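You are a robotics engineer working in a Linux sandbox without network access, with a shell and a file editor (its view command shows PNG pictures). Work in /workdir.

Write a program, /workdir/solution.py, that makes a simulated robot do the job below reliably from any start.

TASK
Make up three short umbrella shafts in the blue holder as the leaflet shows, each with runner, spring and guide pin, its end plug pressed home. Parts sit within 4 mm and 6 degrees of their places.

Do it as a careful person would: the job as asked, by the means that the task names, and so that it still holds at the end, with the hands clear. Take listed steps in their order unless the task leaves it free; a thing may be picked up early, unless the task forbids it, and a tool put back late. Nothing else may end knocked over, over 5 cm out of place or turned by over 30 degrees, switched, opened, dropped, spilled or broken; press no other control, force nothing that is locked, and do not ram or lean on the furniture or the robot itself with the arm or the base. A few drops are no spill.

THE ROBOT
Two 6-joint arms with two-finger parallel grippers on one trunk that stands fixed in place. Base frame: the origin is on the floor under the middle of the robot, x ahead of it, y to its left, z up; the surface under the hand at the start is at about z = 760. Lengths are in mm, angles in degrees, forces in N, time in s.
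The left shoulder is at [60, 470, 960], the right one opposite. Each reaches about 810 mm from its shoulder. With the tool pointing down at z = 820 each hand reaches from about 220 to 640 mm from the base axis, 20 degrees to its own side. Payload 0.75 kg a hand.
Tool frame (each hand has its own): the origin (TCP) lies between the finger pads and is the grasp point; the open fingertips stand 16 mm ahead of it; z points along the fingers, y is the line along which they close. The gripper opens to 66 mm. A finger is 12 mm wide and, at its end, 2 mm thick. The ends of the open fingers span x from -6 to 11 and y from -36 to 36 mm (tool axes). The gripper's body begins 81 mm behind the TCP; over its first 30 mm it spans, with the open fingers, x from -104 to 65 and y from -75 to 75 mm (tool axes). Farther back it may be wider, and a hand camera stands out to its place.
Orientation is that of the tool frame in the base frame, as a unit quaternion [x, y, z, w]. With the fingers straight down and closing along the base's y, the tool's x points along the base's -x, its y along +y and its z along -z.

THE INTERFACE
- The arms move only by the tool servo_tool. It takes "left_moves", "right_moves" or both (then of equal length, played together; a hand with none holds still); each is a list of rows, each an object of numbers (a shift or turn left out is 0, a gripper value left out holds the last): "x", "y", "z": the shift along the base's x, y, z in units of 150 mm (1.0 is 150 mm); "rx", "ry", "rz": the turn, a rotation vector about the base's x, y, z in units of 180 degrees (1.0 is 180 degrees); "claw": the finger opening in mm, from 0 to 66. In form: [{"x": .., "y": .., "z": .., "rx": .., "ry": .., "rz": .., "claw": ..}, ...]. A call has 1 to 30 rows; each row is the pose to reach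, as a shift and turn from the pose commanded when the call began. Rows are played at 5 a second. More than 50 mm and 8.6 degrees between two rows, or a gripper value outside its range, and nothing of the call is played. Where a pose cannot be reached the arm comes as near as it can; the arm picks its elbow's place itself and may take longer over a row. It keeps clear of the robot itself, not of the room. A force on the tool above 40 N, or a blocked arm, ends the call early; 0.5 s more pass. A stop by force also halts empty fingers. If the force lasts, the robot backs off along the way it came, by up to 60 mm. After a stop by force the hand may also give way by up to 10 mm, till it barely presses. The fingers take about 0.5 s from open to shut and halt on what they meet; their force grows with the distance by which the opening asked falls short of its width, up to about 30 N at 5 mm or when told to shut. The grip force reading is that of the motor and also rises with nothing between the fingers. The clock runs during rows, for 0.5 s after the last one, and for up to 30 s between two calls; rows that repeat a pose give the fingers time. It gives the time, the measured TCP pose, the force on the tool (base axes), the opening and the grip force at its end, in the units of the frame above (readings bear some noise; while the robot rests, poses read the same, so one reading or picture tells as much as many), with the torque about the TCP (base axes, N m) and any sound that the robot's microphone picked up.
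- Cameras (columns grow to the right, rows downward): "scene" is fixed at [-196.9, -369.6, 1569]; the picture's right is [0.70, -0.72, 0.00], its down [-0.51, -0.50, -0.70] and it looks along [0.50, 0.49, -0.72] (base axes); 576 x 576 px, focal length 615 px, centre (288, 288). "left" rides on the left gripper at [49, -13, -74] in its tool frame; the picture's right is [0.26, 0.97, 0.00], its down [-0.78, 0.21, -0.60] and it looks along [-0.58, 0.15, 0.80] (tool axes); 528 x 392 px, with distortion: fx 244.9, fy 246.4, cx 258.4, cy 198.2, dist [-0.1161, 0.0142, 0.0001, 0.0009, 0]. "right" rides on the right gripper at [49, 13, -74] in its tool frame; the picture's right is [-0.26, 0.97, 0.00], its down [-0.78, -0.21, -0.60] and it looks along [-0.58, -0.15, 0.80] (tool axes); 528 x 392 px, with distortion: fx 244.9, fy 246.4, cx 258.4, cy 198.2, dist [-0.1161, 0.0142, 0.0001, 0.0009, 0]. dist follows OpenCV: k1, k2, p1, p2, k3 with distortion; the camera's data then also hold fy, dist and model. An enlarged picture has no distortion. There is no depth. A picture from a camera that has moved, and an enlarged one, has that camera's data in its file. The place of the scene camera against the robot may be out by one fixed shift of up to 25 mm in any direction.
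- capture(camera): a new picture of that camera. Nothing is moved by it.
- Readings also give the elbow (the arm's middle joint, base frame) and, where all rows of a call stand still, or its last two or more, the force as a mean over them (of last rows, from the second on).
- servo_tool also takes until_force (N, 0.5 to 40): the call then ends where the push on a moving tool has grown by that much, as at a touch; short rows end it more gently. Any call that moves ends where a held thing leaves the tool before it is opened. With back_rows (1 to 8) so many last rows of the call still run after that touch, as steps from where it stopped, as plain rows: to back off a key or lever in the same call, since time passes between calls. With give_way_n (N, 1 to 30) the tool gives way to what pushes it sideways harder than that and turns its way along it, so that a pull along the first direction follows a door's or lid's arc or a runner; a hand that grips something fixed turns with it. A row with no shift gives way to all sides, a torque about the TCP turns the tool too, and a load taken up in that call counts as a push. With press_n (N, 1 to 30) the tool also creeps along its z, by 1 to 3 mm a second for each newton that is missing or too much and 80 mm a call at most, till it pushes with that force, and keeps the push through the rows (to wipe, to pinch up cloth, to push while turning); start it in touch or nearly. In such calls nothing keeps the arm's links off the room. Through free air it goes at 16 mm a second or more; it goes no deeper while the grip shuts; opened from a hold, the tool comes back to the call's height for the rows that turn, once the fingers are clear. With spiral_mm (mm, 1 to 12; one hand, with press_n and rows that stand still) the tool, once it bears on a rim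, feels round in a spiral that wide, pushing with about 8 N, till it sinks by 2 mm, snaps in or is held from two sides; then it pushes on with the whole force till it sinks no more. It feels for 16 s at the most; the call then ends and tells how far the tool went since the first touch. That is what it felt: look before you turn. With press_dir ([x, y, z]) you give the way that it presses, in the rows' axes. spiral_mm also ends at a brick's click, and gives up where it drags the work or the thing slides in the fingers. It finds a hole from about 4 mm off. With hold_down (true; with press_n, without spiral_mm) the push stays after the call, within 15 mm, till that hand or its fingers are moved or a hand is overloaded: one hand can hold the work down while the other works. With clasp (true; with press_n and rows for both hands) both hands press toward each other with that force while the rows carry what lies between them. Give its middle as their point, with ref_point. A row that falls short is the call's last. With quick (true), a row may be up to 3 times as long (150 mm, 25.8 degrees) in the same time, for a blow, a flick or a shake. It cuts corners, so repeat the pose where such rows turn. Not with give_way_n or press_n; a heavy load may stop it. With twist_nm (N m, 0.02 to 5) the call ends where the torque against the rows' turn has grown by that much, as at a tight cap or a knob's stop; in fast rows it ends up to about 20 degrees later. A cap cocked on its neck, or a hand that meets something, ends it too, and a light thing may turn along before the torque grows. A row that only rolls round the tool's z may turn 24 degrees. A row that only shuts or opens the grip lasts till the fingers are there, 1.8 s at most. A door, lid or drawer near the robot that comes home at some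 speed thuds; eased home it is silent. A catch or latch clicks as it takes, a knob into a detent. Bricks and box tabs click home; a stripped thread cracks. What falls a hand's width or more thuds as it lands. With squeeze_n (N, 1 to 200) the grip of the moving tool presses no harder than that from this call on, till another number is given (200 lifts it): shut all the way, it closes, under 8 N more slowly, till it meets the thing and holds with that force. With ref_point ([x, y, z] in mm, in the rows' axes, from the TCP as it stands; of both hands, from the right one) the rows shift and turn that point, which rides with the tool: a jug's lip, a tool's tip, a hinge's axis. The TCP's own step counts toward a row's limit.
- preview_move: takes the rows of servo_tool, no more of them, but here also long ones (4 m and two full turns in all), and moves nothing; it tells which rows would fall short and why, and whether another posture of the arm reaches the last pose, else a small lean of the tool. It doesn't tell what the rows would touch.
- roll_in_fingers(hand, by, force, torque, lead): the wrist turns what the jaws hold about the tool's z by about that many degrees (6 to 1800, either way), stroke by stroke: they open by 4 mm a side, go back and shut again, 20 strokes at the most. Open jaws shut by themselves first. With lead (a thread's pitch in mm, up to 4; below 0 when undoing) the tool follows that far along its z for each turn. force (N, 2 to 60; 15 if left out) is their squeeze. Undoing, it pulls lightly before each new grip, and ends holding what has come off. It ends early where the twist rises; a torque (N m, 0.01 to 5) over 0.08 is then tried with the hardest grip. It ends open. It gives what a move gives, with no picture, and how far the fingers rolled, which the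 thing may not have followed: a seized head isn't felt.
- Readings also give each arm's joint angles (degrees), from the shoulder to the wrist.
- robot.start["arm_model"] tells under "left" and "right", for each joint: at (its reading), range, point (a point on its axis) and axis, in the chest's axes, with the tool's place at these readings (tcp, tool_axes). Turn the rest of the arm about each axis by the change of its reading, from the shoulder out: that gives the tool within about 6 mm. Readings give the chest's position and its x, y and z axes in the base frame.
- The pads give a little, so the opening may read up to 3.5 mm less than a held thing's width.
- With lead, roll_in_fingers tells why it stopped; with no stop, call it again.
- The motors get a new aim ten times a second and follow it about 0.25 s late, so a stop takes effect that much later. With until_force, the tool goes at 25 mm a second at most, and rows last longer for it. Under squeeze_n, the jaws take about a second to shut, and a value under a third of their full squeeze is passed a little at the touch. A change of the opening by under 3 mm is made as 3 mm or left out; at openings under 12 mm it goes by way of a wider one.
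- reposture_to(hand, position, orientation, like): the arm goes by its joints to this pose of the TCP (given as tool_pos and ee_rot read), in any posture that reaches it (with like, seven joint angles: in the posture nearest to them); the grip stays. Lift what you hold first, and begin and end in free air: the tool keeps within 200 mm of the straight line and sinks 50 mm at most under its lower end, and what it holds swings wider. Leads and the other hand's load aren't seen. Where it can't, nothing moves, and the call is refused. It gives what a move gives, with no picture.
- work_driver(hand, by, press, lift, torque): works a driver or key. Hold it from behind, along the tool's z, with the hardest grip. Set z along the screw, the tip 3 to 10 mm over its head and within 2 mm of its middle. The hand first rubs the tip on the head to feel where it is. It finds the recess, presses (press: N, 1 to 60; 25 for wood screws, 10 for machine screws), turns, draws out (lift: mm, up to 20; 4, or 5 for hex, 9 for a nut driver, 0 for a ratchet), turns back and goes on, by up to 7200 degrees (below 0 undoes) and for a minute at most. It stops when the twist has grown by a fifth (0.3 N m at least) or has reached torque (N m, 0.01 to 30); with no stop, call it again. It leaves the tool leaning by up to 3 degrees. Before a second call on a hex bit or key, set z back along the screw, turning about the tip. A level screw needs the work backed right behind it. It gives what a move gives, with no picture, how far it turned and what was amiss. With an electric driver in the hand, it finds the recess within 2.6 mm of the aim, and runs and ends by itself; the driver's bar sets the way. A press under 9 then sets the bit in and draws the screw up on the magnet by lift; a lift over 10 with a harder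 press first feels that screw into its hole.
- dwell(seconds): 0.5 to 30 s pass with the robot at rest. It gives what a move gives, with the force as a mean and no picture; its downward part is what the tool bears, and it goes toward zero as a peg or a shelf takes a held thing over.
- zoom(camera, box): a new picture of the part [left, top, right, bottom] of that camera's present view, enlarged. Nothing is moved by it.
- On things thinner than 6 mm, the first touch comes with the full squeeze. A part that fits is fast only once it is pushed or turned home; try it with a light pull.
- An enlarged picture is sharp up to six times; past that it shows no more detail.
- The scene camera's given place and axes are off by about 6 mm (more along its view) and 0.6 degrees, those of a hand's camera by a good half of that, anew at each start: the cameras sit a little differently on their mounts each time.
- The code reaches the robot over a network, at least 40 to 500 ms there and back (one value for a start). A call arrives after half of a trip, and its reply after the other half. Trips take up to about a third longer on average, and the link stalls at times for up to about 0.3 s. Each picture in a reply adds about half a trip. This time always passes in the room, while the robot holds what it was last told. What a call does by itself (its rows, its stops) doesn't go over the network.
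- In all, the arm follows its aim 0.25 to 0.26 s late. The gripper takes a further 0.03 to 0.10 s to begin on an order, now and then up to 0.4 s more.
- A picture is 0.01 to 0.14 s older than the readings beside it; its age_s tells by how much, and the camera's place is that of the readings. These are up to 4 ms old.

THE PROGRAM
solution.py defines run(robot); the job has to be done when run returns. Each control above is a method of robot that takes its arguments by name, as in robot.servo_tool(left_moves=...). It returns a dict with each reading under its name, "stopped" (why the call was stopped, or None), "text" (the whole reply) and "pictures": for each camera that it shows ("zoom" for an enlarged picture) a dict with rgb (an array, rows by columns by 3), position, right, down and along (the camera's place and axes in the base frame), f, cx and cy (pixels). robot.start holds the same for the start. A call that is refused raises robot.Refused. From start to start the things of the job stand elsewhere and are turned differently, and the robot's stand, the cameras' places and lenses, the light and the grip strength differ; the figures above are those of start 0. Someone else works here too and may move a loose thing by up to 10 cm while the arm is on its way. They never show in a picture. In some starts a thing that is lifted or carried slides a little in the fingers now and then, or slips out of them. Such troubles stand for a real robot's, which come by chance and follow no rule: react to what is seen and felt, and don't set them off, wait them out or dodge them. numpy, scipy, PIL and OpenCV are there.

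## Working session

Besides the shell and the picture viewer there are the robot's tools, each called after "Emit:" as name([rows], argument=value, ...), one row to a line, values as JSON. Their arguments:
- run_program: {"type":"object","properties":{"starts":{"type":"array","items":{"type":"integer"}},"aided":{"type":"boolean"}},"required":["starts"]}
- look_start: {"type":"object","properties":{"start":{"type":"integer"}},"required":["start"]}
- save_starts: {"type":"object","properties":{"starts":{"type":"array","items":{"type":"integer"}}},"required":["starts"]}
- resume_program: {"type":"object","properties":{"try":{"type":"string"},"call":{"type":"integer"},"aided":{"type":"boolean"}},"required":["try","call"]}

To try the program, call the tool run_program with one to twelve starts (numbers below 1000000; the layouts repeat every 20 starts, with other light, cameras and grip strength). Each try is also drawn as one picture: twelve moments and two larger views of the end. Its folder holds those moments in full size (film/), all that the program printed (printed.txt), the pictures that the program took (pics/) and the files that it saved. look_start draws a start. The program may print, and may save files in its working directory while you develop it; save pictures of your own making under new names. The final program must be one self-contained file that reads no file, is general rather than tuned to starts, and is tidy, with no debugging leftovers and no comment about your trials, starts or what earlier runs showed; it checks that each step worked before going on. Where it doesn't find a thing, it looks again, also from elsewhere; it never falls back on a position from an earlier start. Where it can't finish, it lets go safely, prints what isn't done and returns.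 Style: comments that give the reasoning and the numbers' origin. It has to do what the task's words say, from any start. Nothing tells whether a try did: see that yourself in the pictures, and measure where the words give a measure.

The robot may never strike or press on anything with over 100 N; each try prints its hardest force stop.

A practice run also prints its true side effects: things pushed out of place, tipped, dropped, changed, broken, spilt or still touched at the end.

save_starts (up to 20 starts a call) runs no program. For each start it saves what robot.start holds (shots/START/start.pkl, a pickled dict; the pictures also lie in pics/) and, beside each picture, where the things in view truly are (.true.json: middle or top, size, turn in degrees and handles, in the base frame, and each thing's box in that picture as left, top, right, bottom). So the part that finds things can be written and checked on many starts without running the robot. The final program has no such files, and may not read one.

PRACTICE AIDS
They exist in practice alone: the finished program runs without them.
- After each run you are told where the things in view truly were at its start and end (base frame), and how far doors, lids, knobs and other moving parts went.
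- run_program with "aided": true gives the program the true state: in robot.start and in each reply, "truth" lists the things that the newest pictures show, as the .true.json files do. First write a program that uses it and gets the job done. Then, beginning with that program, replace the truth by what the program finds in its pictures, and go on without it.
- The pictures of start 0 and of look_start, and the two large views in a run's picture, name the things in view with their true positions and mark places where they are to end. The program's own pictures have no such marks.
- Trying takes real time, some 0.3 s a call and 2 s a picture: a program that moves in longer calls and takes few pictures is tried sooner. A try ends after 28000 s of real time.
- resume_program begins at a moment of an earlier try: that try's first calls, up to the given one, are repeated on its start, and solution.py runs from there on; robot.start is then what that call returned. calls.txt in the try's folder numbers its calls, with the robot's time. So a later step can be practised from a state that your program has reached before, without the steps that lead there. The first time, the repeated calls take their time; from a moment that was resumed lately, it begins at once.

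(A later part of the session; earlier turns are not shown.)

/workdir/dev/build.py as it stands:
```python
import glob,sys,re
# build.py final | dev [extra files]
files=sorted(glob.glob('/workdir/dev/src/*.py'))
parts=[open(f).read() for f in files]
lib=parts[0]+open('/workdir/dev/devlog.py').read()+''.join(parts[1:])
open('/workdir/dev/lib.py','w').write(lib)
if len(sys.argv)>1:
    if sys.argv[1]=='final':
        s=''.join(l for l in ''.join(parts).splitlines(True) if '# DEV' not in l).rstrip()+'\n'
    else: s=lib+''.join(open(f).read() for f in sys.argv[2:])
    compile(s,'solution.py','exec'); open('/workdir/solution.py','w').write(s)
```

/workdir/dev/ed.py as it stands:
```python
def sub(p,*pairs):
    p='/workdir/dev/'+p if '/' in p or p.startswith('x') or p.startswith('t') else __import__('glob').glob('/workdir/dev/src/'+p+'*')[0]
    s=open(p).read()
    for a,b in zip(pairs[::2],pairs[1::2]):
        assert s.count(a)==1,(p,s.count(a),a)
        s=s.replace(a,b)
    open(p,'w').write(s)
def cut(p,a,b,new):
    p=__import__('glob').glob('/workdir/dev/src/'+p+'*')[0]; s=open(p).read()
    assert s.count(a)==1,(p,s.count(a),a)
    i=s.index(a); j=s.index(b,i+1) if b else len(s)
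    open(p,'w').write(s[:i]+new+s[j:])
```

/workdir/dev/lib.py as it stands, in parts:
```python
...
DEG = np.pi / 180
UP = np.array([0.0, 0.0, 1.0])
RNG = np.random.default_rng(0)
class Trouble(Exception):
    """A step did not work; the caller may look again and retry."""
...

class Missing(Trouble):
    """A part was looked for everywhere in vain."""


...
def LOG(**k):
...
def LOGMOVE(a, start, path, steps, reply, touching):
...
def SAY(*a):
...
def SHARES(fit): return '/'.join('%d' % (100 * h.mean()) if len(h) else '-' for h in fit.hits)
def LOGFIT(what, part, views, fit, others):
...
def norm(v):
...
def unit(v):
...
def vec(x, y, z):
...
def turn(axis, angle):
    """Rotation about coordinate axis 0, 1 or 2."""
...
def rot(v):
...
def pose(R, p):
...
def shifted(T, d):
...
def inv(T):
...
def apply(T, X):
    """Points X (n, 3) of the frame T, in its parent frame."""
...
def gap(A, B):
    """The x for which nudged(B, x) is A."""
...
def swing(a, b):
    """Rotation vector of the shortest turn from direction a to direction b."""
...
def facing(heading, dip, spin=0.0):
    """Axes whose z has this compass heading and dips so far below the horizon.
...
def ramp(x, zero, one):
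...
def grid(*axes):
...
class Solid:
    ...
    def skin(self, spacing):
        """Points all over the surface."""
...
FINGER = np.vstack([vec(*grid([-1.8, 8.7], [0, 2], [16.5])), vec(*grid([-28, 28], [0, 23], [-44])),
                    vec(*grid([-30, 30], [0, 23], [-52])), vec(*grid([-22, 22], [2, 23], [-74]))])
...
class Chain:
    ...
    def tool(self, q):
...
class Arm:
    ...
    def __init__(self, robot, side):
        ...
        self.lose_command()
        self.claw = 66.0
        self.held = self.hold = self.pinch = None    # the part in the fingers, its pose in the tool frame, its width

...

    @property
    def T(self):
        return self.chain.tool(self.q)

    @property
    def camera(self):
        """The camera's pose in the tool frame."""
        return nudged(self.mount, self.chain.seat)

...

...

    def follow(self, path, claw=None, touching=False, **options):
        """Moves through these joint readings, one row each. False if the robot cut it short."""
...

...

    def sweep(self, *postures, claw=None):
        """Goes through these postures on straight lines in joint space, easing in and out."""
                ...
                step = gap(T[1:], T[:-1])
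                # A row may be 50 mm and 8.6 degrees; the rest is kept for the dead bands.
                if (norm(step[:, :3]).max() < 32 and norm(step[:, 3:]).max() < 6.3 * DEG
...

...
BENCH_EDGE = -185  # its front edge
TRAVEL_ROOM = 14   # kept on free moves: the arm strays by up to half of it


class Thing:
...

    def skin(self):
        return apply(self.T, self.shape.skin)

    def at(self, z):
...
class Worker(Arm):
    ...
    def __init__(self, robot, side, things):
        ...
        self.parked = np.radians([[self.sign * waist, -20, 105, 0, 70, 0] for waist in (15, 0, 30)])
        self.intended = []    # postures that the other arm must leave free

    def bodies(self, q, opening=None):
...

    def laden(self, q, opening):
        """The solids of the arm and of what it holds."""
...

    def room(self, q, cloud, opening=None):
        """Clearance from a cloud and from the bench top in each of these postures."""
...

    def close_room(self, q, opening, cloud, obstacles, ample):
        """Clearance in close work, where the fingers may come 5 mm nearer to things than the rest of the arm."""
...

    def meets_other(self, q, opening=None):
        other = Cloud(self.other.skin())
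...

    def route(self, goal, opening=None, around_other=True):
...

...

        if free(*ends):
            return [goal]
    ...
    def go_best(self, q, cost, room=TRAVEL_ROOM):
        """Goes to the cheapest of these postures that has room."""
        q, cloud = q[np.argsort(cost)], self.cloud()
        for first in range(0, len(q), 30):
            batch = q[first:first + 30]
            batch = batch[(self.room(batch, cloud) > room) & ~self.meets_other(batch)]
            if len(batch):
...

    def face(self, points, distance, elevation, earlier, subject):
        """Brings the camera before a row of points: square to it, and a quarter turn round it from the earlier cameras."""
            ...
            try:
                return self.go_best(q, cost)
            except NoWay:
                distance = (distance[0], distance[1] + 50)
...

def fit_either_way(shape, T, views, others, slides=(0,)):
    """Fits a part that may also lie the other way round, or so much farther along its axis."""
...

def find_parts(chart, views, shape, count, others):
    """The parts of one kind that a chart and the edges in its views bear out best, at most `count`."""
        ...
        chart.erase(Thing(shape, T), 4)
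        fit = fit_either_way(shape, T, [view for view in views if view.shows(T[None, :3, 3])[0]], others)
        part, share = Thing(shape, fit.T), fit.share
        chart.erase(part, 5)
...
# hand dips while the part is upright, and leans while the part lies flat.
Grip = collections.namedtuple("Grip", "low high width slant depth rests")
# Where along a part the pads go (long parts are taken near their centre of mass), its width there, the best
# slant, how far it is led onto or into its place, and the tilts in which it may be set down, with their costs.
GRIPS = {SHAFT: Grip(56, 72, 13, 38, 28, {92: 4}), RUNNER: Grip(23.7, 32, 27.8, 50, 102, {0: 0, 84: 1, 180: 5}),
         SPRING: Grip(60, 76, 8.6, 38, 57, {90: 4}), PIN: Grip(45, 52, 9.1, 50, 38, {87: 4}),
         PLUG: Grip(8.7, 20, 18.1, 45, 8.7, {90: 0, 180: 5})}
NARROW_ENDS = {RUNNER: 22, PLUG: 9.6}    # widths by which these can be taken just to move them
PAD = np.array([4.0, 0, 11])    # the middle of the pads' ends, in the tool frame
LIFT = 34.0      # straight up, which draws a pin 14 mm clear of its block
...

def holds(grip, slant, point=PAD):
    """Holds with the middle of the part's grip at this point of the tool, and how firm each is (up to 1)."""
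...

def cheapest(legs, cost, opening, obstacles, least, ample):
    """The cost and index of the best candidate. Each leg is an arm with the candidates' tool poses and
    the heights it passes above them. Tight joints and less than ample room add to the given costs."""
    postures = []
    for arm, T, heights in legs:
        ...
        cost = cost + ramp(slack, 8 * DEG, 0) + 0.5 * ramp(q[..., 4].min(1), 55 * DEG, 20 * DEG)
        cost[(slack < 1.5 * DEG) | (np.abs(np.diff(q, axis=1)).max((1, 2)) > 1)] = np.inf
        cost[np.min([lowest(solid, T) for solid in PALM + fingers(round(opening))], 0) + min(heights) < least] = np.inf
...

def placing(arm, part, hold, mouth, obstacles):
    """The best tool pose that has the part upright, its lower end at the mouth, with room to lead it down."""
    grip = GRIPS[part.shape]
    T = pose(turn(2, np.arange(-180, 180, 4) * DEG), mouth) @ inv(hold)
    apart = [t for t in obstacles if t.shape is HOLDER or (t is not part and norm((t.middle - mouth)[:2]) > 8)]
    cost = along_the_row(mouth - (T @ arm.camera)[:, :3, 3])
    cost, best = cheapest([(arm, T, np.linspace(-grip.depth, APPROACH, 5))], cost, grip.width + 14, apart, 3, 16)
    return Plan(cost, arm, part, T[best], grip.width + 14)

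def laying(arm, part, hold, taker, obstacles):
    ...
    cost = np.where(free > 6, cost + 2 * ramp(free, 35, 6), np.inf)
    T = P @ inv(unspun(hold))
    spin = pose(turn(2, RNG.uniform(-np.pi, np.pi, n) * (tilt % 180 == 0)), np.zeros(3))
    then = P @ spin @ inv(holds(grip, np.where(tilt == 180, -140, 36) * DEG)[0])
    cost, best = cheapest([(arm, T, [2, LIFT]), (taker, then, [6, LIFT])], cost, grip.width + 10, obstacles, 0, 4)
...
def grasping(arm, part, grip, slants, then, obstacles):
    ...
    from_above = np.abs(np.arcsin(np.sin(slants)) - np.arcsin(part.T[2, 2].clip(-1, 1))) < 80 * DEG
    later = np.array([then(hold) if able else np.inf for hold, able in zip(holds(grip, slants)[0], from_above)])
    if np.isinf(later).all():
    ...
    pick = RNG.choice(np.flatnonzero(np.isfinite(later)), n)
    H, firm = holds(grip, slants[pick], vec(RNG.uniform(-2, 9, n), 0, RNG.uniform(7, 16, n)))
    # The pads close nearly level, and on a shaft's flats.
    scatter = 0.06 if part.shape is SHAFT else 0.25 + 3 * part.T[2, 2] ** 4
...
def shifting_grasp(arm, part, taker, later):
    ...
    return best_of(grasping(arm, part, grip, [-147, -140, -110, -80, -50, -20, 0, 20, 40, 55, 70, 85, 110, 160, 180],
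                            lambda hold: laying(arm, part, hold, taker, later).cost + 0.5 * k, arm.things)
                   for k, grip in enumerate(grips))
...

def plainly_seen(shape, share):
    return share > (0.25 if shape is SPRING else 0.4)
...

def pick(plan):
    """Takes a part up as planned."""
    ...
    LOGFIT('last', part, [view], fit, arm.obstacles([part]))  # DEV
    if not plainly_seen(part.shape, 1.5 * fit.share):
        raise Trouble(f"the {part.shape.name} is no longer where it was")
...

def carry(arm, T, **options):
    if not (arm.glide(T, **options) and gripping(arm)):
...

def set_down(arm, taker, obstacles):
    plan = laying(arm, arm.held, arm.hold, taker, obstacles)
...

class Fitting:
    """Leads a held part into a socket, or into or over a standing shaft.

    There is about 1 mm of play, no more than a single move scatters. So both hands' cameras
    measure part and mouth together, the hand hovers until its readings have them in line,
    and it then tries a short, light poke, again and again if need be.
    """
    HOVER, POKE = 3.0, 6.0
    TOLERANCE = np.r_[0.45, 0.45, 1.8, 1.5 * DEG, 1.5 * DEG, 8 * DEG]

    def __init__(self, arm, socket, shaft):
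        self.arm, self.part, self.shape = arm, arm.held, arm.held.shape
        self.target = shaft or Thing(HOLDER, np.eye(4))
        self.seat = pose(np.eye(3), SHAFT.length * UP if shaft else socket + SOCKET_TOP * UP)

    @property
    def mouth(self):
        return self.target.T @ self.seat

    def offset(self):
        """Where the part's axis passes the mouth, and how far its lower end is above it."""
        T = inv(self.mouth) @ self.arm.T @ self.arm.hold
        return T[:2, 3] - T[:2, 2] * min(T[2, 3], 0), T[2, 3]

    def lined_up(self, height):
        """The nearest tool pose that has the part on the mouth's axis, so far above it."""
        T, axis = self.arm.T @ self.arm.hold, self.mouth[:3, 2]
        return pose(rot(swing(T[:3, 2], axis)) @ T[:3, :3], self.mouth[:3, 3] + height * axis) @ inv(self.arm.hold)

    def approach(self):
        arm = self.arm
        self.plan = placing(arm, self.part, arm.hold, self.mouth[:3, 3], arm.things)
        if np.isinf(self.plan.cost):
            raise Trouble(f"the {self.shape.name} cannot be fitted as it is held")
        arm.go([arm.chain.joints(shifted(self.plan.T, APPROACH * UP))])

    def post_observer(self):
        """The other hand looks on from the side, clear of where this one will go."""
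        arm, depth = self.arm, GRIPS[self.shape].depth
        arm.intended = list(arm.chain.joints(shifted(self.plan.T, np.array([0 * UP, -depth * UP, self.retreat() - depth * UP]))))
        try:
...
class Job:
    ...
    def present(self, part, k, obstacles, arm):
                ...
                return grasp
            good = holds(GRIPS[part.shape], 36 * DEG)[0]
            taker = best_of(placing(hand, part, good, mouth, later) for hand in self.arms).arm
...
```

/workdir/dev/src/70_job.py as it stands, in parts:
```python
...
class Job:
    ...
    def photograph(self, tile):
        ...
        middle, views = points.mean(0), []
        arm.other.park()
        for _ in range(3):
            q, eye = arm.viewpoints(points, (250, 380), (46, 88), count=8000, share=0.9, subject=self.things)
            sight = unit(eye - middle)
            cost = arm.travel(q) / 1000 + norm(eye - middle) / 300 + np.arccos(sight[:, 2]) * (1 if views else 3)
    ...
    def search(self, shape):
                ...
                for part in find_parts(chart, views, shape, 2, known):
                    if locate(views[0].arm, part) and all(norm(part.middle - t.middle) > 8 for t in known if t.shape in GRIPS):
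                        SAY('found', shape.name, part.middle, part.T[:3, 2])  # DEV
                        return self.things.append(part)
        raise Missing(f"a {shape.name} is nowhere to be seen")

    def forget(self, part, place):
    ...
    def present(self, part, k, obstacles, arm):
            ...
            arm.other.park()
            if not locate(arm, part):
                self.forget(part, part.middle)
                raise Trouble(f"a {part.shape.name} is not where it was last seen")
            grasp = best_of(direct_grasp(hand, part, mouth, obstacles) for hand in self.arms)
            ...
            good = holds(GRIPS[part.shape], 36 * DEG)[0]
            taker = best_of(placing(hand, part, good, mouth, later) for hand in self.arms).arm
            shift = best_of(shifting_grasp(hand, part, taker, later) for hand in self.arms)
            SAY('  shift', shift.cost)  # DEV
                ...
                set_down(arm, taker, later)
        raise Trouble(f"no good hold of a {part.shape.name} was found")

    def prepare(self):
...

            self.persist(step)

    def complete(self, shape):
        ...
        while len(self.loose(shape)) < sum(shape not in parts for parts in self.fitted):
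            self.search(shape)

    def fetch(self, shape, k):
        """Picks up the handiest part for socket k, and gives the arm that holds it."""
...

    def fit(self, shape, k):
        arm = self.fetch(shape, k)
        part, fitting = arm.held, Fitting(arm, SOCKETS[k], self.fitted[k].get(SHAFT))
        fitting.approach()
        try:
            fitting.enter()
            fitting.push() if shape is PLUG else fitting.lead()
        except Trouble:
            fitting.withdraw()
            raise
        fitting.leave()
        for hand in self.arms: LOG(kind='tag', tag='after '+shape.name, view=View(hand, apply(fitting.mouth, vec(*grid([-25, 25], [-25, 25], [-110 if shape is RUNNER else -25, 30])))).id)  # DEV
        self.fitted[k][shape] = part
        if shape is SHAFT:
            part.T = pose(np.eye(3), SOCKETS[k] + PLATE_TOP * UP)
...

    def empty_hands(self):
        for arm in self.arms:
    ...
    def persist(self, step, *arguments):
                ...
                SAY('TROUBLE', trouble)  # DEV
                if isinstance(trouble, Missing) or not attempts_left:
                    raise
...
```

View /tmp/a.png

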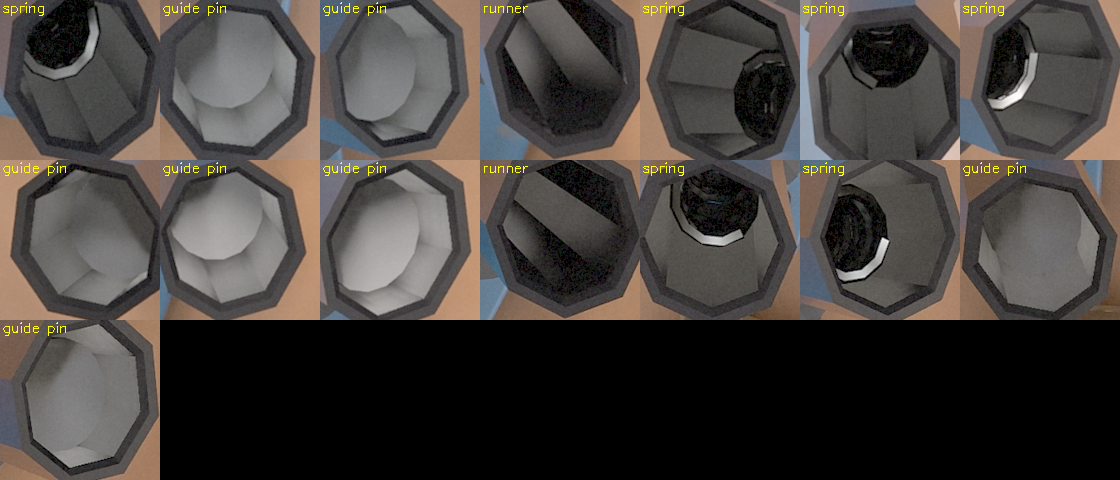

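```bash
cd /workdir/dev; cp -r src /tmp/src_before_020; cat > /tmp/e.py <<'E'
import sys; sys.path.insert(0,'/workdir/dev')
from ed import *
sub('00','''class Missing(Trouble):
    """A part was looked for everywhere in vain."""
''','''class Slipped(Trouble):
    """The fingers have lost their part."""


class Hopeless(Trouble):
    """All that could be tried has been tried."""
''')
cut('20','    def follow(self','    def sweep(self','''    def play(self, rows):
        """False if the robot cut these rows short."""
        reply = self.robot.servo_tool(**{self.side + "_moves": [dict(row, claw=self.claw) for row in rows]})
        self.read(reply)
        self.other.read(reply)
        self.heard += str(reply.get("heard", ""))
        self.reply = reply  # DEV
        if reply["stopped"] or "out of reach" in reply["text"]:
            print('STOP', reply['stopped'], [l for l in reply['text'].splitlines() if 'reach' in l])  # DEV
            self.lose_command()
            return False
        return True

    def follow(self, path, claw=None, touching=False):
        """Moves through these joint readings, one row each. False if the robot cut it short."""
        self.claw = self.claw if claw is None else float(claw)
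        start, aims = self.q, [self.aim]
        ways = np.sign(np.diff(np.vstack([start, path]), axis=0).round(5))
        driven = [q + self.lag_terms(q, way) @ self.lag for q, way in zip(path, ways)]
        for aim in driven + [driven[-1]] * 2 + [path[-1] + self.lag_terms(path[-1], np.zeros(6)) @ self.lag]:    # arrive, slacken
            step = gap(*self.nominal.tool(np.array([aim, aims[-1]])))
            count = int(max(norm(step[:3]) / 46, norm(step[3:]) / (8 * DEG))) + 1    # a row may be 50 mm and 8.6 degrees
            aims.extend(np.linspace(aims[-1], aim, count + 1)[1:])
        self.aim, poses = aims[-1], self.nominal.tool(np.array(aims))
        for first in range(0, len(poses) - 1, 30):
            steps = gap(poses[first + 1:first + 31], poses[first]) / ([150] * 3 + [np.pi] * 3)
            if not self.play([dict(zip(("x", "y", "z", "rx", "ry", "rz"), step)) for step in steps.tolist()]):
                LOGMOVE(self, start, path, steps, self.reply, touching)  # DEV
                return False
            LOGMOVE(self, start, path, steps, self.reply, touching)  # DEV
        if not touching:
            self.learn_lag(start, path, driven[-1], ways[-1])
        return True

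    def grip(self, opening):
        """Moves only the fingers, which does not shake the arm. They may start 0.5 s late."""
        self.claw = float(opening)
        if not self.play([{}] * 4):    # a stop halts the fingers too
            self.play([{}] * 4)
        LOGMOVE(self, self.q, [self.q], None, self.reply, True)  # DEV

''')
sub('20','''        self.claw = 66.0
''','''        self.claw, self.heard = 66.0, ""
''','# A row may be 50 mm and 8.6 degrees; the rest is kept for the dead bands.','# Two thirds of the top speed, at which the arm keeps to its way and stops smoothly.')

sub('35','''    @property
    def support(self):''','''    @property
    def least_share(self):
        """A wrong pose often suits one view, but hardly ever two."""
        return min(hits.sum() / max(len(hits), 40) for hits in self.hits)

    @property
    def support(self):''')

sub('40','''TRAVEL_ROOM = 14   # kept on free moves: the arm strays by up to half of it
''','''TRAVEL_ROOM = 14   # kept on free moves: the arm strays by up to half of it
ARM_ROOM = 28      # kept between the arms, so that the robot's own guard never bends a move
''','''        self.intended = []    # postures that the other arm must leave free
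''','''        self.intended = []    # postures in whose way the other arm must not stay
''','''    def skin(self):
        return [apply(T, solid.skin(20)) for q in [self.q] + self.intended for solid, T in self.bodies(q)]
''','''    def skin(self, *postures):
        return Cloud([apply(T, solid.skin(20)) for q in postures for solid, T in self.laden(q)])
''','def laden(self, q, opening):','def laden(self, q, opening=None):')
cut('40','    def room(self','    def close_room','''    def room(self, q, things, other, opening=None):
        """For each posture, its clearance from the bench and a cloud of things, and that from the other arm's cloud."""
        return np.min([[np.minimum(things.distances(solid, T), lowest(solid, T)), other.distances(solid, T)]
                       for solid, T in self.laden(q, opening)], 0).T

''')
cut('40','    def meets_other(self','        if free(*ends):','''    def route(self, goal, opening=None):
        """Postures that lead to the goal without touching anything, or None."""
        clouds, ends = (self.cloud(), self.other.skin(self.other.q)), np.array([self.q, goal])
        at_ends = self.room(ends, *clouds, opening) - 1
        at_ends[1, 1] = ARM_ROOM

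        def free(a, b):
            q = between(a, b)
            # Close to a cramped end there cannot be more room than that end has.
            need = np.min(at_ends + 0.1 * norm((q[:, None] - ends) * JOINT_LEVER)[..., None], 1)
            return all(np.all(self.room(q[part], *clouds, opening) >= np.minimum(need[part], [TRAVEL_ROOM, ARM_ROOM]))
                       for part in (slice(1, None, 5), slice(1, None)))

''')
sub('40','''        q, cloud = q[np.argsort(cost)], self.cloud()
''','''        q, clouds = q[np.argsort(cost)], (self.cloud(), self.other.skin(self.other.q, *self.other.intended))
''','batch[(self.room(batch, cloud) > room) & ~self.meets_other(batch)]','batch[np.all(self.room(batch, *clouds) > [room, ARM_ROOM], 1)]',
'def face(self, points, distance, elevation, earlier, subject):','def face(self, points, distance, elevation, earlier, subject, shunned=()):',
'''            try:
                return self.go_best(q, cost)''','''            for camera in shunned:
                cost += 2 * ramp(norm(eye - camera[:3, 3]), 70, 20)
            try:
                return self.go_best(q, cost)''')

cut('50','def fit_either_way','def find_parts','''def fit_part(shape, starts, views, others, slides=(0,)):
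    """The best fit of a part from these poses; it may also be the other way round, or so much farther along its axis."""
    def fitted(T):
        return fit_shape(shape, T, [3, 3, 3] + [min(0.3, 8 / shape.length)] * 3, views, others)

    first = max(map(fitted, starts), key=lambda fit: fit.support)
    ways = [first.T] + ([] if shape is SPRING else [first.T @ end_for_end(shape)])
    if shape is PLUG:    # its head alone looks much the same either way up
        ways.append(shifted(ways[1], 7 * first.T[:3, 2]))
    return max([first] + [fitted(shifted(way, way[:3, 2] * s)) for way in ways for s in slides], key=lambda fit: fit.support)


''')
sub('50','''        fit = fit_either_way(shape, T, [view for view in views if view.shows(T[None, :3, 3])[0]], others)
        part, share = Thing(shape, fit.T), fit.share''','''        fit = fit_part(shape, [levelled(T)], [view for view in views if view.shows(T[None, :3, 3])[0]], others)
        part, share = Thing(shape, levelled(fit.T)), fit.share''')

cut('55','Grip = collections','NARROW_ENDS','''Grip = collections.namedtuple("Grip", "low high width slant depth rests")
# Where along a part the pads go (long parts are taken near their centre of mass), its width there, the best
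# slant, how far it is led onto or into its place, and the tilts in which it may be set down, with their costs.
# Springs and pins are led until the fingertips are about to meet the shaft, and slide down the rest of the way.
GRIPS = {SHAFT: Grip(56, 72, 13, 38, 28, {92: 4}), RUNNER: Grip(23.7, 32, 27.8, 50, 102, {0: 0, 84: 1, 180: 5}),
         SPRING: Grip(54, 70, 8.6, 46, 47, {90: 4}), PIN: Grip(45, 52, 9.1, 50, 35, {87: 4}),
         PLUG: Grip(8.7, 20, 18.1, 45, 8.7, {90: 0, 180: 5})}
''')
cut('55','def holds(','def cheapest','''def on_pad(X):
    """How far points of the tool frame are within the pads' outline, which widens from the tip as FINGER has it."""
    x, back = X[..., 0], 16.5 - X[..., 2]
    return np.min([back, 0.92 * (x + 1.8 + 0.43 * back), 0.95 * (8.7 + 0.32 * back - x)], 0)


def holds(grip, slant, point=PAD):
    """Holds with the middle of the part's grip at this point of the tool."""
    return pose(turn(1, -np.pi / 2 - slant), point) @ pose(np.eye(3), -(grip.low + grip.high) / 2 * UP)


def firmness(shape, grip, H):
    """How much (up to 1) of the grip is on the pads in these holds; 0 where they would first meet a wider piece."""
    wider = shape.skin[norm(shape.skin[:, :2]) > grip.width / 2 + 1.5]
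    covered = ramp(on_pad(apply(H, vec(0, 0, np.linspace(grip.low, grip.high, 9)))), 0.7, 3.5)
    return covered.mean(-1) * np.all(on_pad(apply(H, wider)) < -2, -1)


''')
sub('55','def cheapest(legs, cost, opening, obstacles, least, ample):','def cheapest(legs, cost, opening, obstacles, least, ample, leeway=0.0):',
'''    the heights it passes above them. Tight joints and less than ample room add to the given costs."""''',
'''    the heights it passes above them. Tight joints and less than ample room add to the given costs.
    The joints may go beyond their planning limits by the leeway."""''',
'cost[(slack < 1.5 * DEG) |','cost[(slack + leeway < 1.5 * DEG) |',
'''    cost, best = cheapest([(arm, T, np.linspace(-grip.depth, APPROACH, 5))], cost, grip.width + 14, apart, 3, 16)
''','''    # No part sits in the hand just as planned, so planning keeps some room and joint range in reserve.
    least, leeway = (2, 6 * DEG) if arm.held else (5, 0)
    cost, best = cheapest([(arm, T, np.linspace(-grip.depth, APPROACH, 5))], cost, grip.width + 14, apart, least, 16, leeway)
''','''    T = P @ inv(unspun(hold))
''','''    # The fingertips may stand out beyond a thin part, which then has to be let go just above the bench.
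    drop = RNG.choice([0, 0, 3, 6, 10] if arm.held else [0], n)
    T, cost = shifted(P, vec(0, 0, drop)) @ inv(unspun(hold)), cost + drop
''','holds(grip, np.where(tilt == 180, -140, 36) * DEG)[0])','holds(grip, np.where(tilt == 180, -140, 36) * DEG))',
'zip(holds(grip, slants)[0], from_above)','zip(holds(grip, slants), from_above)',
'''    H, firm = holds(grip, slants[pick], vec(RNG.uniform(-2, 9, n), 0, RNG.uniform(7, 16, n)))
''','''    H = holds(grip, slants[pick], vec(RNG.uniform(-2, 9, n), 0, RNG.uniform(7, 16, n)))
    firm = firmness(part.shape, grip, H)
''','.cost + 0.5 * k, arm.things)','.cost + 2 * k, arm.things)')
sub('70','holds(GRIPS[part.shape], 36 * DEG)[0]','holds(GRIPS[part.shape], 36 * DEG)')
E
python3 /tmp/e.py; cat t8.py; cat t17.py; python3 t17.py 19_20 19_21 19_23 19_24 19_25 19_28 19_30 19_31 2>&1 | tail -40
```

```text
from off import *
for r in sys.argv[1:]:
    th=offthings(r); A=offarms(load(r),th); t=time.time()
    job=Job.__new__(Job); job.things=th; job.arms=A; job.fitted=[{},{},{}]; job.keep_out(box([60,400],[-600,-10],[0,48]))
    a, b = A[0].chain.base[:3, 3], A[1].chain.base[:3, 3]
    job.keep_out(box([40, 110], [-600, 600], [-200, -108])).T = pose(rot(swing([0, 1, 0], a - b)), (a + b) / 2)
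    for part in job.loose(RUNNER)+job.loose(PLUG):
      for it in range(2):
        later = [t for t in job.with_shafts() if part.shape is RUNNER or t.shape is not RUNNER]
        c=[direct_grasp(arm, part, job.mouth(part.shape, 1), later).cost for arm in A]
        if min(c)>AWKWARD:
            t=time.time()
            later, good = job.with_shafts(), holds(GRIPS[part.shape], 38 * DEG)[0]
            taker = best_of(placing(arm, part, good, job.mouth(part.shape, 1), later) for arm in A).arm
            b=best_of(shifting_grasp(arm, part, taker, later) for arm in A); print(r,part.shape.name[-4:],part.middle.round(),'%.1f'%part.T[2,2],'%.1f %.1f'%(min(c),b.cost),end=' ')
            if b.cost+1.5<min(c):
                hold=inv(b.T)@part.T; l=laying(b.arm,part,hold,taker,later); part.T=levelled(l.T@hold); print('slant %.0f'%slant_of(hold),'->%.1f'%l.cost,end=' ')
            else: print(); break
            print('%.0fs'%(time.time()-t),flush=True)
        else: break
from t13 import *
for r in sys.argv[1:]:
    L=load(r); V={x['id']:x for x in views(L)}; H=None; out=[]
    for e in L+[dict(kind='grasp',hold=None,name='')]:
        if e['kind']=='grasp':
            if H is not None and h is not None:
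                z=(GRIPS[S].low+GRIPS[S].high)/2; a,b=apply(H,[[0,0,z]])[0],apply(h,[[0,0,z]])[0]
                if norm(a-b)>2.5 or abs(slant_of(H)-slant_of(h))>4: print(r,name,vid,a,b,'%.0f %.0f'%(slant_of(H),slant_of(h)),ops)
            H,name,h,ops=e['hold'],e['name'],None,[]
            if H is None: break
            S={s.name:s for s in SHAPES}[name]
            if S is SPRING and H[0,2]>0: H=H@end_for_end(SPRING)
        if e['kind']=='move' and H is not None and e['claw']==0 and len(ops)<8: ops.append(e['reply'][e['side']+'_opening'])
        if e['kind']=='fit' and e['what']=='held': h=inv(V[e['views'][0]]['tool'])@e['T']; vid=e['views'][0]
19_20 shaft 70 [ 0.77 -0.54  7.73] [-1.71  0.11 17.08] 34 34 [12.2, 11.8, 11.8, 11.8, 11.8, 11.8, 11.8, 11.8]
19_20 runner 81 [-0.   -0.76  7.83] [2.39 0.27 9.41] 54 57 [24.6, 24.6, 24.6, 24.6, 24.6, 24.6, 24.6, 24.6]
19_21 runner 124 [1.89 0.02 8.59] [ 4.21 -0.67  9.73] 46 48 [24.6, 24.6, 24.4, 24.4, 24.4, 24.4, 24.4, 24.4]
19_21 spring 143 [ 4.65 -0.7  10.83] [ 5.58 -0.8   8.19] 46 46 [6.8, 6.8, 6.8, 6.8, 6.8, 6.8, 6.8, 6.8]
19_23 end plug 214 [ 1.51 -1.09 10.08] [1.14 0.71 7.13] 40 42 [16.4, 16.4, 16.4, 16.4, 16.4, 16.4, 16.4, 16.4]
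19_24 spring 146 [ 7.29  0.62 10.79] [ 8.35 -0.58  8.78] 34 34 [6.8, 6.8, 6.8, 6.8, 6.8, 6.8, 6.8, 6.8]
19_25 spring 130 [ 6.41 -0.26 10.47] [10.67 -0.11 11.52] 40 40 [6.8, 6.8, 6.8, 6.8, 6.8, 6.8, 6.8, 6.8]
19_28 runner 110 [2.64 1.46 7.67] [3.87 0.28 7.59] 46 50 [26.4, 26.4, 26.4, 26.4, 26.4, 26.4, 26.4, 26.4]
19_28 runner 132 [ 2.95 -0.32  9.19] [ 5.74  0.13 10.58] 46 47 [24.6, 24.4, 24.4, 24.4, 24.4, 24.4, 24.4, 24.4]
19_31 shaft 80 [-2.76  0.19 11.52] [-1.01  0.2   1.37] 34 34 [12.0, 12.0, 12.0, 12.0, 12.0, 12.0, 12.0, 12.0]
```

```bash
cd /workdir/runs; python3 - <<'E'
import re,glob
for f in sorted(glob.glob('019_*/say.txt')):
    name='';seq=[];L=open(f).read().splitlines()
    def flush():
        if len(seq)>1: print(f[9:11],name,' | '.join(seq))
    for i,l in enumerate(L):
        if 'present' in l or 'TROUBLE' in l: flush(); seq=[]; name=' '.join(l.split()[3:5])
        if 'poked' in l:
            nxt=L[i+1].split('off')[-1] if i+1<len(L) else ''
            seq.append(l.split('poked')[1].strip()+' >'+nxt)
    flush()
E
```

```text
20 end plug [0.0,0.1] -2.8 > [-0.2,-0.3] -2.4 | [-0.2,-0.1] -3.1 > [0.1,0.3] -2.6
21 shaft 2 [1.2,-1.1] -1.6 > [0.9,-0.4] -1.8 | [0.6,-0.3] -1.7 > [0.6,-0.3] -1.2 | [-0.2,0.9] -7.0 > [-0.1,0.7] -6.8
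21 spring 0 [1.4,0.5] 0.4 > [-0.2,0.3] 0.7 | [0.8,1.7] 0.5 > [0.7,1.6] 0.9 | [0.9,0.8] 0.8 > [0.4,0.7] 0.3 | [-0.1,0.4] 0.3 > [0.4,0.4] 0.3 | [1.0,0.5] 0.1 > [0.5,0.3] 0.4
23 shaft 1 [-0.5,-0.1] -1.8 > [0.1,0.3] -1.9 | [-0.1,0.1] -6.5 > [0.2,0.0] -5.9
24 shaft 0 [0.4,-0.7] -2.0 > [0.7,-0.6] -1.8 | [1.1,-0.7] -1.9 > [0.7,-0.6] -1.4 | [1.0,-0.8] -1.2 > [0.7,-0.6] -1.8 | [0.6,-0.5] -1.8 > [0.9,-0.6] -1.8 | [1.0,-0.8] -1.8 > [0.6,-0.9] -1.2
24 shaft 0 [0.8,-0.7] -2.0 > [0.6,-0.1] -1.6 | [1.5,-1.0] -0.7 > [1.1,-0.7] -0.7 | [0.6,-0.7] -0.8 > [0.6,-0.8] -0.6 | [-0.3,0.7] -2.6 > [-0.3,0.6] -3.4
24 shaft 2 [0.6,-0.3] -2.7 > [0.2,-0.3] -2.1 | [1.6,-0.6] -1.9 > [0.8,-0.3] -1.7 | [1.7,-0.6] -1.1 > [1.5,-0.4] -1.2 | [1.2,0.1] -2.3 > [0.2,-0.0] -2.2 | [1.0,0.3] -5.9 > [0.6,0.1] -5.6
25 shaft 1 [1.0,-0.0] -2.5 > [0.6,0.1] -2.4 | [-0.4,0.3] -3.2 > [-0.4,0.5] -3.3
25 shaft 2 [1.0,-0.3] -2.0 > [0.7,0.0] -2.0 | [0.8,-0.6] -1.3 > [0.9,-0.8] -1.4 | [1.3,-0.2] -2.6 > [0.5,0.2] -2.4 | [0.0,0.5] -5.2 > [-0.1,0.2] -4.8
25 spring 2 [-0.4,-0.0] -2.4 > [0.2,0.2] -2.2 | [0.3,-0.1] 0.1 > [-0.7,-0.1] -0.1 | [-0.6,-0.2] -6.0 > [0.5,-0.2] -6.1
```

```bash
cd /workdir/dev; cat > /tmp/e.py <<'E'
import sys; sys.path.insert(0,'/workdir/dev')
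from ed import *
cut('55','# Where along a part the pads','NARROW_ENDS','''# Where along a part the pads go (long parts are taken near their centre of mass), its width there, the best slant,
# how far below the mouth its lower end belongs, and the tilts in which it may be set down, with their costs.
GRIPS = {SHAFT: Grip(56, 72, 13, 38, 28, {92: 4}), RUNNER: Grip(23.7, 32, 27.8, 50, 102, {0: 0, 84: 1, 180: 5}),
         SPRING: Grip(54, 70, 8.6, 46, 146, {90: 4}), PIN: Grip(45, 52, 9.1, 50, 63, {87: 4}),
         PLUG: Grip(8.7, 20, 18.1, 45, 8.7, {90: 0, 180: 5})}
INNER_PARTS = (SPRING, PIN)    # these vanish in the shaft
''')
sub('55','def placing(','''def lead_depth(shape, hold):
    """How far the hand can lead a part down. The fingertips have to stay above the shaft's rim."""
    return apply(inv(hold), FINGER[:4])[:, 2].min() - 3 if shape in INNER_PARTS else GRIPS[shape].depth


def placing(''','''    cost, best = cheapest([(arm, T, np.linspace(-grip.depth, APPROACH, 5))], cost, grip.width + 14, apart, least, 16, leeway)
    return Plan(cost, arm, part, T[best], grip.width + 14)''','''    cost, best = cheapest([(arm, T, heights)], cost, opening, apart, least, 16, leeway)
    return Plan(cost, arm, part, T[best], opening)''','''    grip = GRIPS[part.shape]
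    T = pose(turn(2, np.arange''','''    opening, heights = GRIPS[part.shape].width + 14, np.linspace(-lead_depth(part.shape, hold), APPROACH, 5)
    T = pose(turn(2, np.arange''')

cut('60','def plainly_seen','def pick(','''def plainly_seen(shape, fit):
    """A rightly placed outline is borne out along more than half of its length; a spring has none of its own."""
    return fit.least_share > (0.28 if shape is SPRING else 0.38)


def fit_widely(part, sideways, views, others):
    """Fits a part that may be a centimetre or two off, along its axis or in these directions."""
    starts = [part.T] + [shifted(part.T, way * s) for way in sideways for s in (-14, -7, 7, 14)]
    return fit_part(part.shape, starts, views, others, range(-18, 19, 6) if part.shape.length > 100 else range(-8, 9, 4))


def look_from_two_sides(arm, thing, elevation, subject):
    views, axis = [], apply(thing.T, vec(0, 0, np.linspace(0, thing.shape.length, 8)))
    arm.other.park()
    for _ in range(2):
        arm.face(axis, (150, 230), elevation, [view.T for view in views], subject)
        views.append(View(arm, surroundings(thing, 14)))
    return views


def locate(arm, part):
    """Measures a loose part at close range; False if it is not there."""
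    views, others = look_from_two_sides(arm, part, (42, 85), [part]), arm.obstacles([part])
    fit = fit_widely(part, part.T[:3, :2].T, views, others)
    if fit.share < 0.75 and part.shape in NARROW_ENDS:    # from afar, a stubby part's direction can be mistaken
        ways = pose(facing(*np.radians([[0, 45, 90, 135, 0], [0, 0, 0, 0, 90]])), part.middle)
        fit = max([fit] + [fit_part(part.shape, [shifted(T, -T[:3, 2] * part.shape.length / 2)], views, others)
                           for T in ways], key=lambda fit: fit.support)
    LOGFIT('locate', part, views, fit, others)  # DEV
    part.T = levelled(fit.T)
    return plainly_seen(part.shape, fit) and all(norm(part.middle - t.middle) > 8 for t in others if t.shape in GRIPS)


''')
sub('60','if not plainly_seen(part.shape, 1.5 * fit.share):','if not plainly_seen(part.shape, fit):')
cut('60','def carry(','def set_down','''def check_grip(arm):
    if not gripping(arm):
        raise Slipped(f"the {arm.held.shape.name} slipped out of the fingers")


def carry(arm, T, **options):
    check_grip(arm)
    if not arm.glide(T, **options):
        raise Trouble(f"the {arm.side} arm was stopped with the {arm.held.shape.name}")
    check_grip(arm)


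def let_go(arm, opening, away):
    arm.held.T = levelled(arm.T @ arm.hold)
    arm.held = None
    arm.grip(opening)
    arm.glide(shifted(arm.T, away), touching=True)


''')
cut('60','class Fitting',None,'''class Fitting:
    """Leads a held part into a socket, or into or over a standing shaft.

    There is about 1 mm of play, no more than a single move scatters. So both hands' cameras
    measure part and mouth together, the hand hovers until its readings have them in line,
    and it then tries a short, light poke, again and again if need be.
    """
    HOVER, POKE = 3.0, 6.0
    TOLERANCE = np.r_[0.45, 0.45, 1.8, 1.5 * DEG, 1.5 * DEG, 8 * DEG]
    # From these depths on a part slides down by itself. Before, the shaft's rim can catch
    # inside the runner's flange (23.7 mm), and the pin's tip on the spring's end (18 mm).
    FREE_FROM = {SHAFT: 12, RUNNER: 27, SPRING: 20, PIN: 22}

    def __init__(self, arm, socket, shaft):
        self.arm, self.part, self.shape = arm, arm.held, arm.held.shape
        self.target = Thing(SHAFT_TOP, shaft.T) if shaft else Thing(HOLDER, np.eye(4))
        self.seat = pose(np.eye(3), SHAFT.length * UP if shaft else socket + SOCKET_TOP * UP)
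        self.subject = [thing for thing in arm.things if thing.shape is HOLDER or thing in (shaft, self.part)]
        self.neighbours = [thing for thing in arm.obstacles(self.subject) if thing.shape in (SHAFT, RUNNER)]
        self.plan = None
        self.entered = self.snapped = False
        self.posts, self.misses = [], []    # where the other camera has been, and where pokes have come down in vain

    @property
    def mouth(self):
        return self.target.T @ self.seat

    def offset(self):
        """Where the part's axis passes the mouth, and how far its lower end is above it."""
        T = inv(self.mouth) @ self.arm.T @ self.arm.hold
        return T[:2, 3] - T[:2, 2] * min(T[2, 3], 0), T[2, 3]

    @property
    def height(self):
        return self.offset()[1]

    def lined_up(self, height, aside=(0, 0)):
        """The nearest tool pose that has the part along the mouth's axis, so far above it."""
        T = self.arm.T @ self.arm.hold
        upright = rot(swing(T[:3, 2], self.mouth[:3, 2])) @ T[:3, :3]
        return pose(upright, apply(self.mouth, [[*aside, height]])[0]) @ inv(self.arm.hold)

    def rise_to(self, height):
        if self.height < height - 2.5:
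            carry(self.arm, shifted(self.arm.T, UP * (height - self.height)), touching=True)

    def retreat(self):
        return 10 * UP - 26 * unit(self.plan.T[:3, 2] * [1, 1, 0])

    def approach(self):
        """Brings the part over the mouth. The other hand looks on from the side, clear of where this one will go."""
        arm = self.arm
        arm.other.park()
        self.plan = placing(arm, self.part, arm.hold, self.mouth[:3, 3], arm.things)
        if np.isinf(self.plan.cost):
            raise Trouble(f"the {self.shape.name} cannot be fitted as it is held")
        arm.go([arm.chain.joints(shifted(self.plan.T, APPROACH * UP))])
        check_grip(arm)
        self.part.T, down = arm.T @ arm.hold, -UP * lead_depth(self.shape, arm.hold)
        arm.intended = list(arm.chain.joints(shifted(self.plan.T, np.array([0 * UP, down, down + self.retreat()]))))
        try:
            arm.other.face(self.mouth[:3, 3] + vec(0, 0, [1, 6, 12, 20]), (120, 220), (16, 42),
                           [arm.T @ arm.camera], self.subject, self.posts)
        finally:
            arm.intended = []
        self.posts.append(arm.other.T @ arm.other.camera)

    def measure(self, doubt, widely=False):
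        """Fits the mouth and the part to a picture by each hand; their poses may be off by so many mm.
        Tells how far off the part was, or infinity unless both pictures show both."""
        arm, part, target = self.arm, self.part, self.target
        part.T = arm.T @ arm.hold
        around = np.vstack([surroundings(part, 18 if widely else 3 + 2 * doubt, 0, min(self.shape.length, 50)),
                            apply(self.mouth, vec(*grid([-18, 18], [-18, 18], [-20, 0])))])
        views, others = [View(hand, around) for hand in (arm, arm.other)], [arm] + self.neighbours
        reaches = [reach for reach in (7, 4) if reach < 2.5 * doubt] + [2, 1, 0.6]
        # The holder is screwed down; a shaft rocks about its foot, and may be turned any way.
        spread = [1e-3] * 3 + [1e-5] * 3 if target.shape is HOLDER else [0.3] * 3 + [0.004 * doubt] * 2 + [0.2]
        spins = np.radians([0] if target.shape is HOLDER else [0, 15, -15])
        mouth = max((fit_shape(target.shape, T, spread, views, others + [part], reaches[-4:])
                     for T in target.T @ pose(turn(2, spins), np.zeros(3))), key=lambda fit: fit.support)
        LOGFIT('target', target, views, mouth, others + [part])  # DEV
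        for view, shift in zip(views, mouth.shifts):
            view.T = shifted(view.T, -shift)
        others.append(Thing(target.shape, mouth.T))
        if widely:    # it may have slid between the pads
            held = fit_widely(part, [np.cross(arm.T[:3, 1], part.T[:3, 2])], views, others)
        else:
            lean = doubt / (GRIPS[self.shape].high + 10)
            held = fit_shape(self.shape, part.T, [doubt] * 3 + [lean, lean, 0.01], views, others, reaches)
        LOGFIT('held', part, views, held, others)  # DEV
        moved = gap(held.T, part.T)
        before = self.mouth  # DEV
        if min(mouth.least_share, held.least_share) < 0.24:
            SAY('   v%d' % views[0].id, SHARES(mouth), SHARES(held), 'UNSURE')  # DEV
            return np.inf
        target.T, part.T, arm.hold = mouth.T, held.T, inv(arm.T) @ held.T
        SAY('   v%d' % views[0].id, SHARES(mouth), SHARES(held), 'moved', moved[:3], moved[3:5] / DEG, 'mouth', (self.mouth - before)[:2, 3], 'off', *self.offset())  # DEV
        return norm(moved[:3])

    def take_aim(self):
        """Measures until two looks agree; tells whether they did."""
        if np.isinf(self.measure(4, widely=True)) or self.part.T[2, 2] < np.cos(9 * DEG):
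            return False    # seen badly from here, or held so askew that the approach must be planned anew
        for _ in range(3):
            carry(self.arm, self.lined_up(2 * self.HOVER))
            if self.measure(2.5) < 1.5:
                return True
        return False

    def poke(self, level):
        """One try at getting the part's lower end past this height; tells whether it worked."""
        arm, tip, at_rest = self.arm, self.arm.hold[:3, 3], self.target.T
        # Aim away from where earlier pokes came down in vain, and vary the aim more and more.
        aim = RNG.normal(0, min(0.1 * len(self.misses), 0.6), 2) - 0.8 * sum(self.misses) / (len(self.misses) + 1)
        self.rise_to(level + self.HOVER + 1)
        arm.settle(self.lined_up(level + self.HOVER, aim), tip, self.TOLERANCE, touching=level < 0)
        SAY('   settled', *self.offset(), 'aim', aim)  # DEV
        check_grip(arm)
        _, step = arm.best_step(self.lined_up(level - self.POKE, aim), tip, self.TOLERANCE * [1, 1, 0.5, 1, 1, 1])
        arm.follow([arm.q + step], touching=True)
        SAY('   poked', *self.offset())  # DEV
        check_grip(arm)
        # The part may have been pushed up between the pads; one that stands in the mouth cannot go far aside.
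        seen = self.entered or self.measure(1.5) < 1.5 or np.isfinite(self.measure(4))
        aside, height = self.offset()
        self.target.T = at_rest    # a shaft that is pushed aside rights itself again
        if seen and height < level - 2.5 and norm(aside) < 3:
            self.entered, self.misses = True, []
            return True
        self.misses.append(aside / max(norm(aside), 1))
        return False

    def enter(self):
        for _ in range(5):
            self.approach()
            if self.take_aim() and any(self.poke(0) for _ in range(7)):
                return
            self.rise_to(APPROACH)
        raise Trouble(f"the {self.shape.name} does not go in")

    def lead(self):
        """Goes down in short stages, as the soft arm presses with about 1 N for each mm that it is held up."""
        depth, free = lead_depth(self.shape, self.arm.hold), self.FREE_FROM[self.shape]
        for _ in range(16):
            if self.height < 2.5 - depth:
                return
            goal = max(self.height - 15 if self.height < -free else -free - 4, -depth)
            carry(self.arm, self.lined_up(goal), step=3, touching=True)
            SAY('   led', *self.offset(), self.arm.force)  # DEV
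            level = self.height
            if level > max(goal + 4.5, -free) and any(self.poke(level) for _ in range(8)):
                continue
            if level > goal + 4.5:    # it binds; let go, it finds its own way
                return carry(self.arm, self.lined_up(self.height + 1), touching=True)

    def press(self):
        """Pushes the plug straight down, harder and harder, until it snaps home."""
        arm = self.arm
        arm.heard = ""
        # Friction in the joints takes a third of what is asked; push fits need up to 25 N.
        for force in range(5, 55, 5):
            check_grip(arm)
            q = arm.chain.joints(self.lined_up(self.height))
            arm.follow(np.linspace(arm.q, q + arm.yielding(q, -force * UP), 5)[1:], touching=True)
            SAY('   push', force, *self.offset(), arm.force, arm.opening, arm.heard)  # DEV
            if self.snapped or arm.force[2] > 30 or self.height < -14:    # the last if it slides in the fingers
                break
            self.snapped = "snap" in arm.heard    # one more push then seats it fully
        self.snapped = "snap" in arm.heard
        arm.glide(self.lined_up(self.height), touching=True)

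    def sighted(self, views):
        """How far above the mouth these views have the lower end of the released part, if they show it on the axis."""
        home = -GRIPS[self.shape].depth
        heights = {SPRING: [-105, -50, -15], PIN: [-45, -17]}.get(self.shape, np.arange(home, 0, 6))
        fits = [fit_shape(self.shape, self.lined_up(height) @ self.arm.hold, [1.5, 1.5, 2, 0.02, 0.02, 0.01], views,
                          [self.arm, self.target] + self.neighbours, (4, 2, 1, 0.6)) for height in heights]
        best = max(fits, key=lambda fit: fit.support)
        height = (inv(self.mouth) @ best.T)[2, 3]
        LOGFIT('rest', self.part, views, best, [self.arm, self.target] + self.neighbours)  # DEV
        SAY('   rest v%d' % views[0].id, SHARES(best), '%.2f' % best.share, best.support, height)  # DEV
        return height if best.share > 0.45 else None

    def resting_height(self):
        arm, low = self.arm, -115 if self.shape is RUNNER else -20
        around = apply(self.mouth, vec(*grid([-22, 22], [-22, 22], [low, 0 if self.shape is RUNNER else 40])))
        height = self.sighted([View(hand, around) for hand in (arm, arm.other)])
        if height is None and self.shape not in INNER_PARTS:
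            at_home = Thing(self.shape, shifted(self.mouth, -UP * GRIPS[self.shape].depth))
            height = self.sighted(look_from_two_sides(arm, at_home, (15, 50), self.subject))
        return height

    def take_again(self, height):
        """Grips a part that has stayed at this height."""
        arm = self.arm
        T = self.plan.T @ inv(self.plan.T @ arm.hold) @ self.plan.T @ arm.hold  # DEV
        self.part.T = pose(rot(swing((self.plan.T @ arm.hold)[:3, 2], self.mouth[:3, 2])) @ (self.plan.T @ arm.hold)[:3, :3],
                           apply(self.mouth, [height * UP])[0])
        T = shifted(self.part.T @ inv(arm.hold), UP * max(-height - lead_depth(self.shape, arm.hold), 0))
        arm.go([arm.chain.joints(shifted(T, self.retreat()))])
        arm.glide(T, step=3, touching=True)
        arm.settle(T, PAD, np.r_[1.0, 1.0, 1.0, [3 * DEG] * 3], tries=6, touching=True)
        arm.grip(0)
        arm.held, arm.hold = self.part, inv(arm.T) @ self.part.T

    def carry_out(self):
        """Tells whether the part is surely at home: an inner part that is lost over the mouth may or may not be."""
        try:
            self.enter()
        except Slipped:
            if self.height > APPROACH + 10 or norm(self.offset()[0]) > 10:
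                raise
        height = None
        for _ in range(5):
            with contextlib.suppress(Slipped):
                if height is not None:
                    self.take_again(height)
                    self.poke(height)
                self.press() if self.shape is PLUG else self.lead()
            let_go(self.arm, self.plan.opening, self.retreat())
            height = self.resting_height()
            if height is None:
                return self.entered and self.shape in INNER_PARTS
            self.entered = True
            # A plug that only sits in the shaft stands 1.3 mm higher than one that is home.
            if height + GRIPS[self.shape].depth < (0.5 if self.shape is PLUG and not self.snapped else 3):
                return True
        raise Hopeless(f"the {self.shape.name} does not go home")


''')
cut('70','    def fit(self, shape, k):','    def empty_hands','''    def fit(self, shape, k):
        arm = self.fetch(shape, k)
        part, mouth = arm.held, self.mouth(shape, k)
        at_home = Fitting(arm, SOCKETS[k], self.fitted[k].get(SHAFT)).carry_out()
        self.forget(part, mouth)
        if not at_home:
            if shape not in INNER_PARTS or self.search(shape):
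                raise Trouble(f"the {shape.name} fell beside its place")
            print(f"The {shape.name} that was lost over shaft {k + 1} is nowhere on the bench, so it is taken to be inside.")
        self.fitted[k][shape] = Thing(shape, pose(np.eye(3), mouth - GRIPS[shape].depth * UP))
        if shape not in INNER_PARTS:
            self.things.append(self.fitted[k][shape])

''')
sub('70','''                    if locate(views[0].arm, part) and all(norm(part.middle - t.middle) > 8 for t in known if t.shape in GRIPS):''',
'''                    if locate(views[0].arm, part):''','''                        return self.things.append(part)
        raise Missing(f"a {shape.name} is nowhere to be seen")''','''                        self.things.append(part)
                        return True
        return False''','''            self.search(shape)

''','''            if not self.search(shape):
                raise Hopeless(f"one {shape.name} is nowhere to be seen")

''','''            arm.other.park()
            if not locate(arm, part):
                self.forget(part, part.middle)
                raise Trouble(f"a {part.shape.name} is''','''            if not locate(arm, part):
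                self.forget(part, part.middle)
                raise Trouble(f"the {part.shape.name} is''','no good hold of a {','no good hold of the {',
'later) for hand in self.arms).arm\n','later) for hand in self.arms).arm or arm\n',
'''            self.persist(step)
''','''            with contextlib.suppress(Trouble):    # there is another chance when the part's turn comes
                self.persist(step)
''','isinstance(trouble, Missing)','isinstance(trouble, Hopeless)')
open('/workdir/dev/src/70_job.py','a').write('')
s=open('/workdir/dev/src/70_job.py').read().rstrip('\n')+'''

    def stand_clear(self):
        """Puts down whatever is still held and draws both arms back."""
        with contextlib.suppress(Trouble):
            self.empty_hands()
        for arm in self.arms * 2:    # one may be in the other's way
            with contextlib.suppress(Trouble):
                arm.park()


def run(robot):
    LOG(kind='start', start={k: v for k, v in robot.start.items() if k != 'pictures'})  # DEV
    job = Job(robot)
    steps = [(shape, k) for shape in GRIPS for k in range(len(SOCKETS))]
    try:
        job.start()
        job.prepare()
        for step in steps:
            job.persist(job.fit, *step)
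    except (Trouble, robot.Refused) as trouble:
        print(f"Stopped: {trouble}.")
    job.stand_clear()
    undone = [f"{shape.name} {k + 1}" for shape, k in steps if shape not in job.fitted[k]]
    print(f"Not done: {', '.join(undone)}." if undone else "All three shafts are made up.")
    SAY('END')  # DEV
'''
open('/workdir/dev/src/70_job.py','w').write(s)
E
python3 /tmp/e.py; python3 build.py dev && echo ok
```

```text
ok
```

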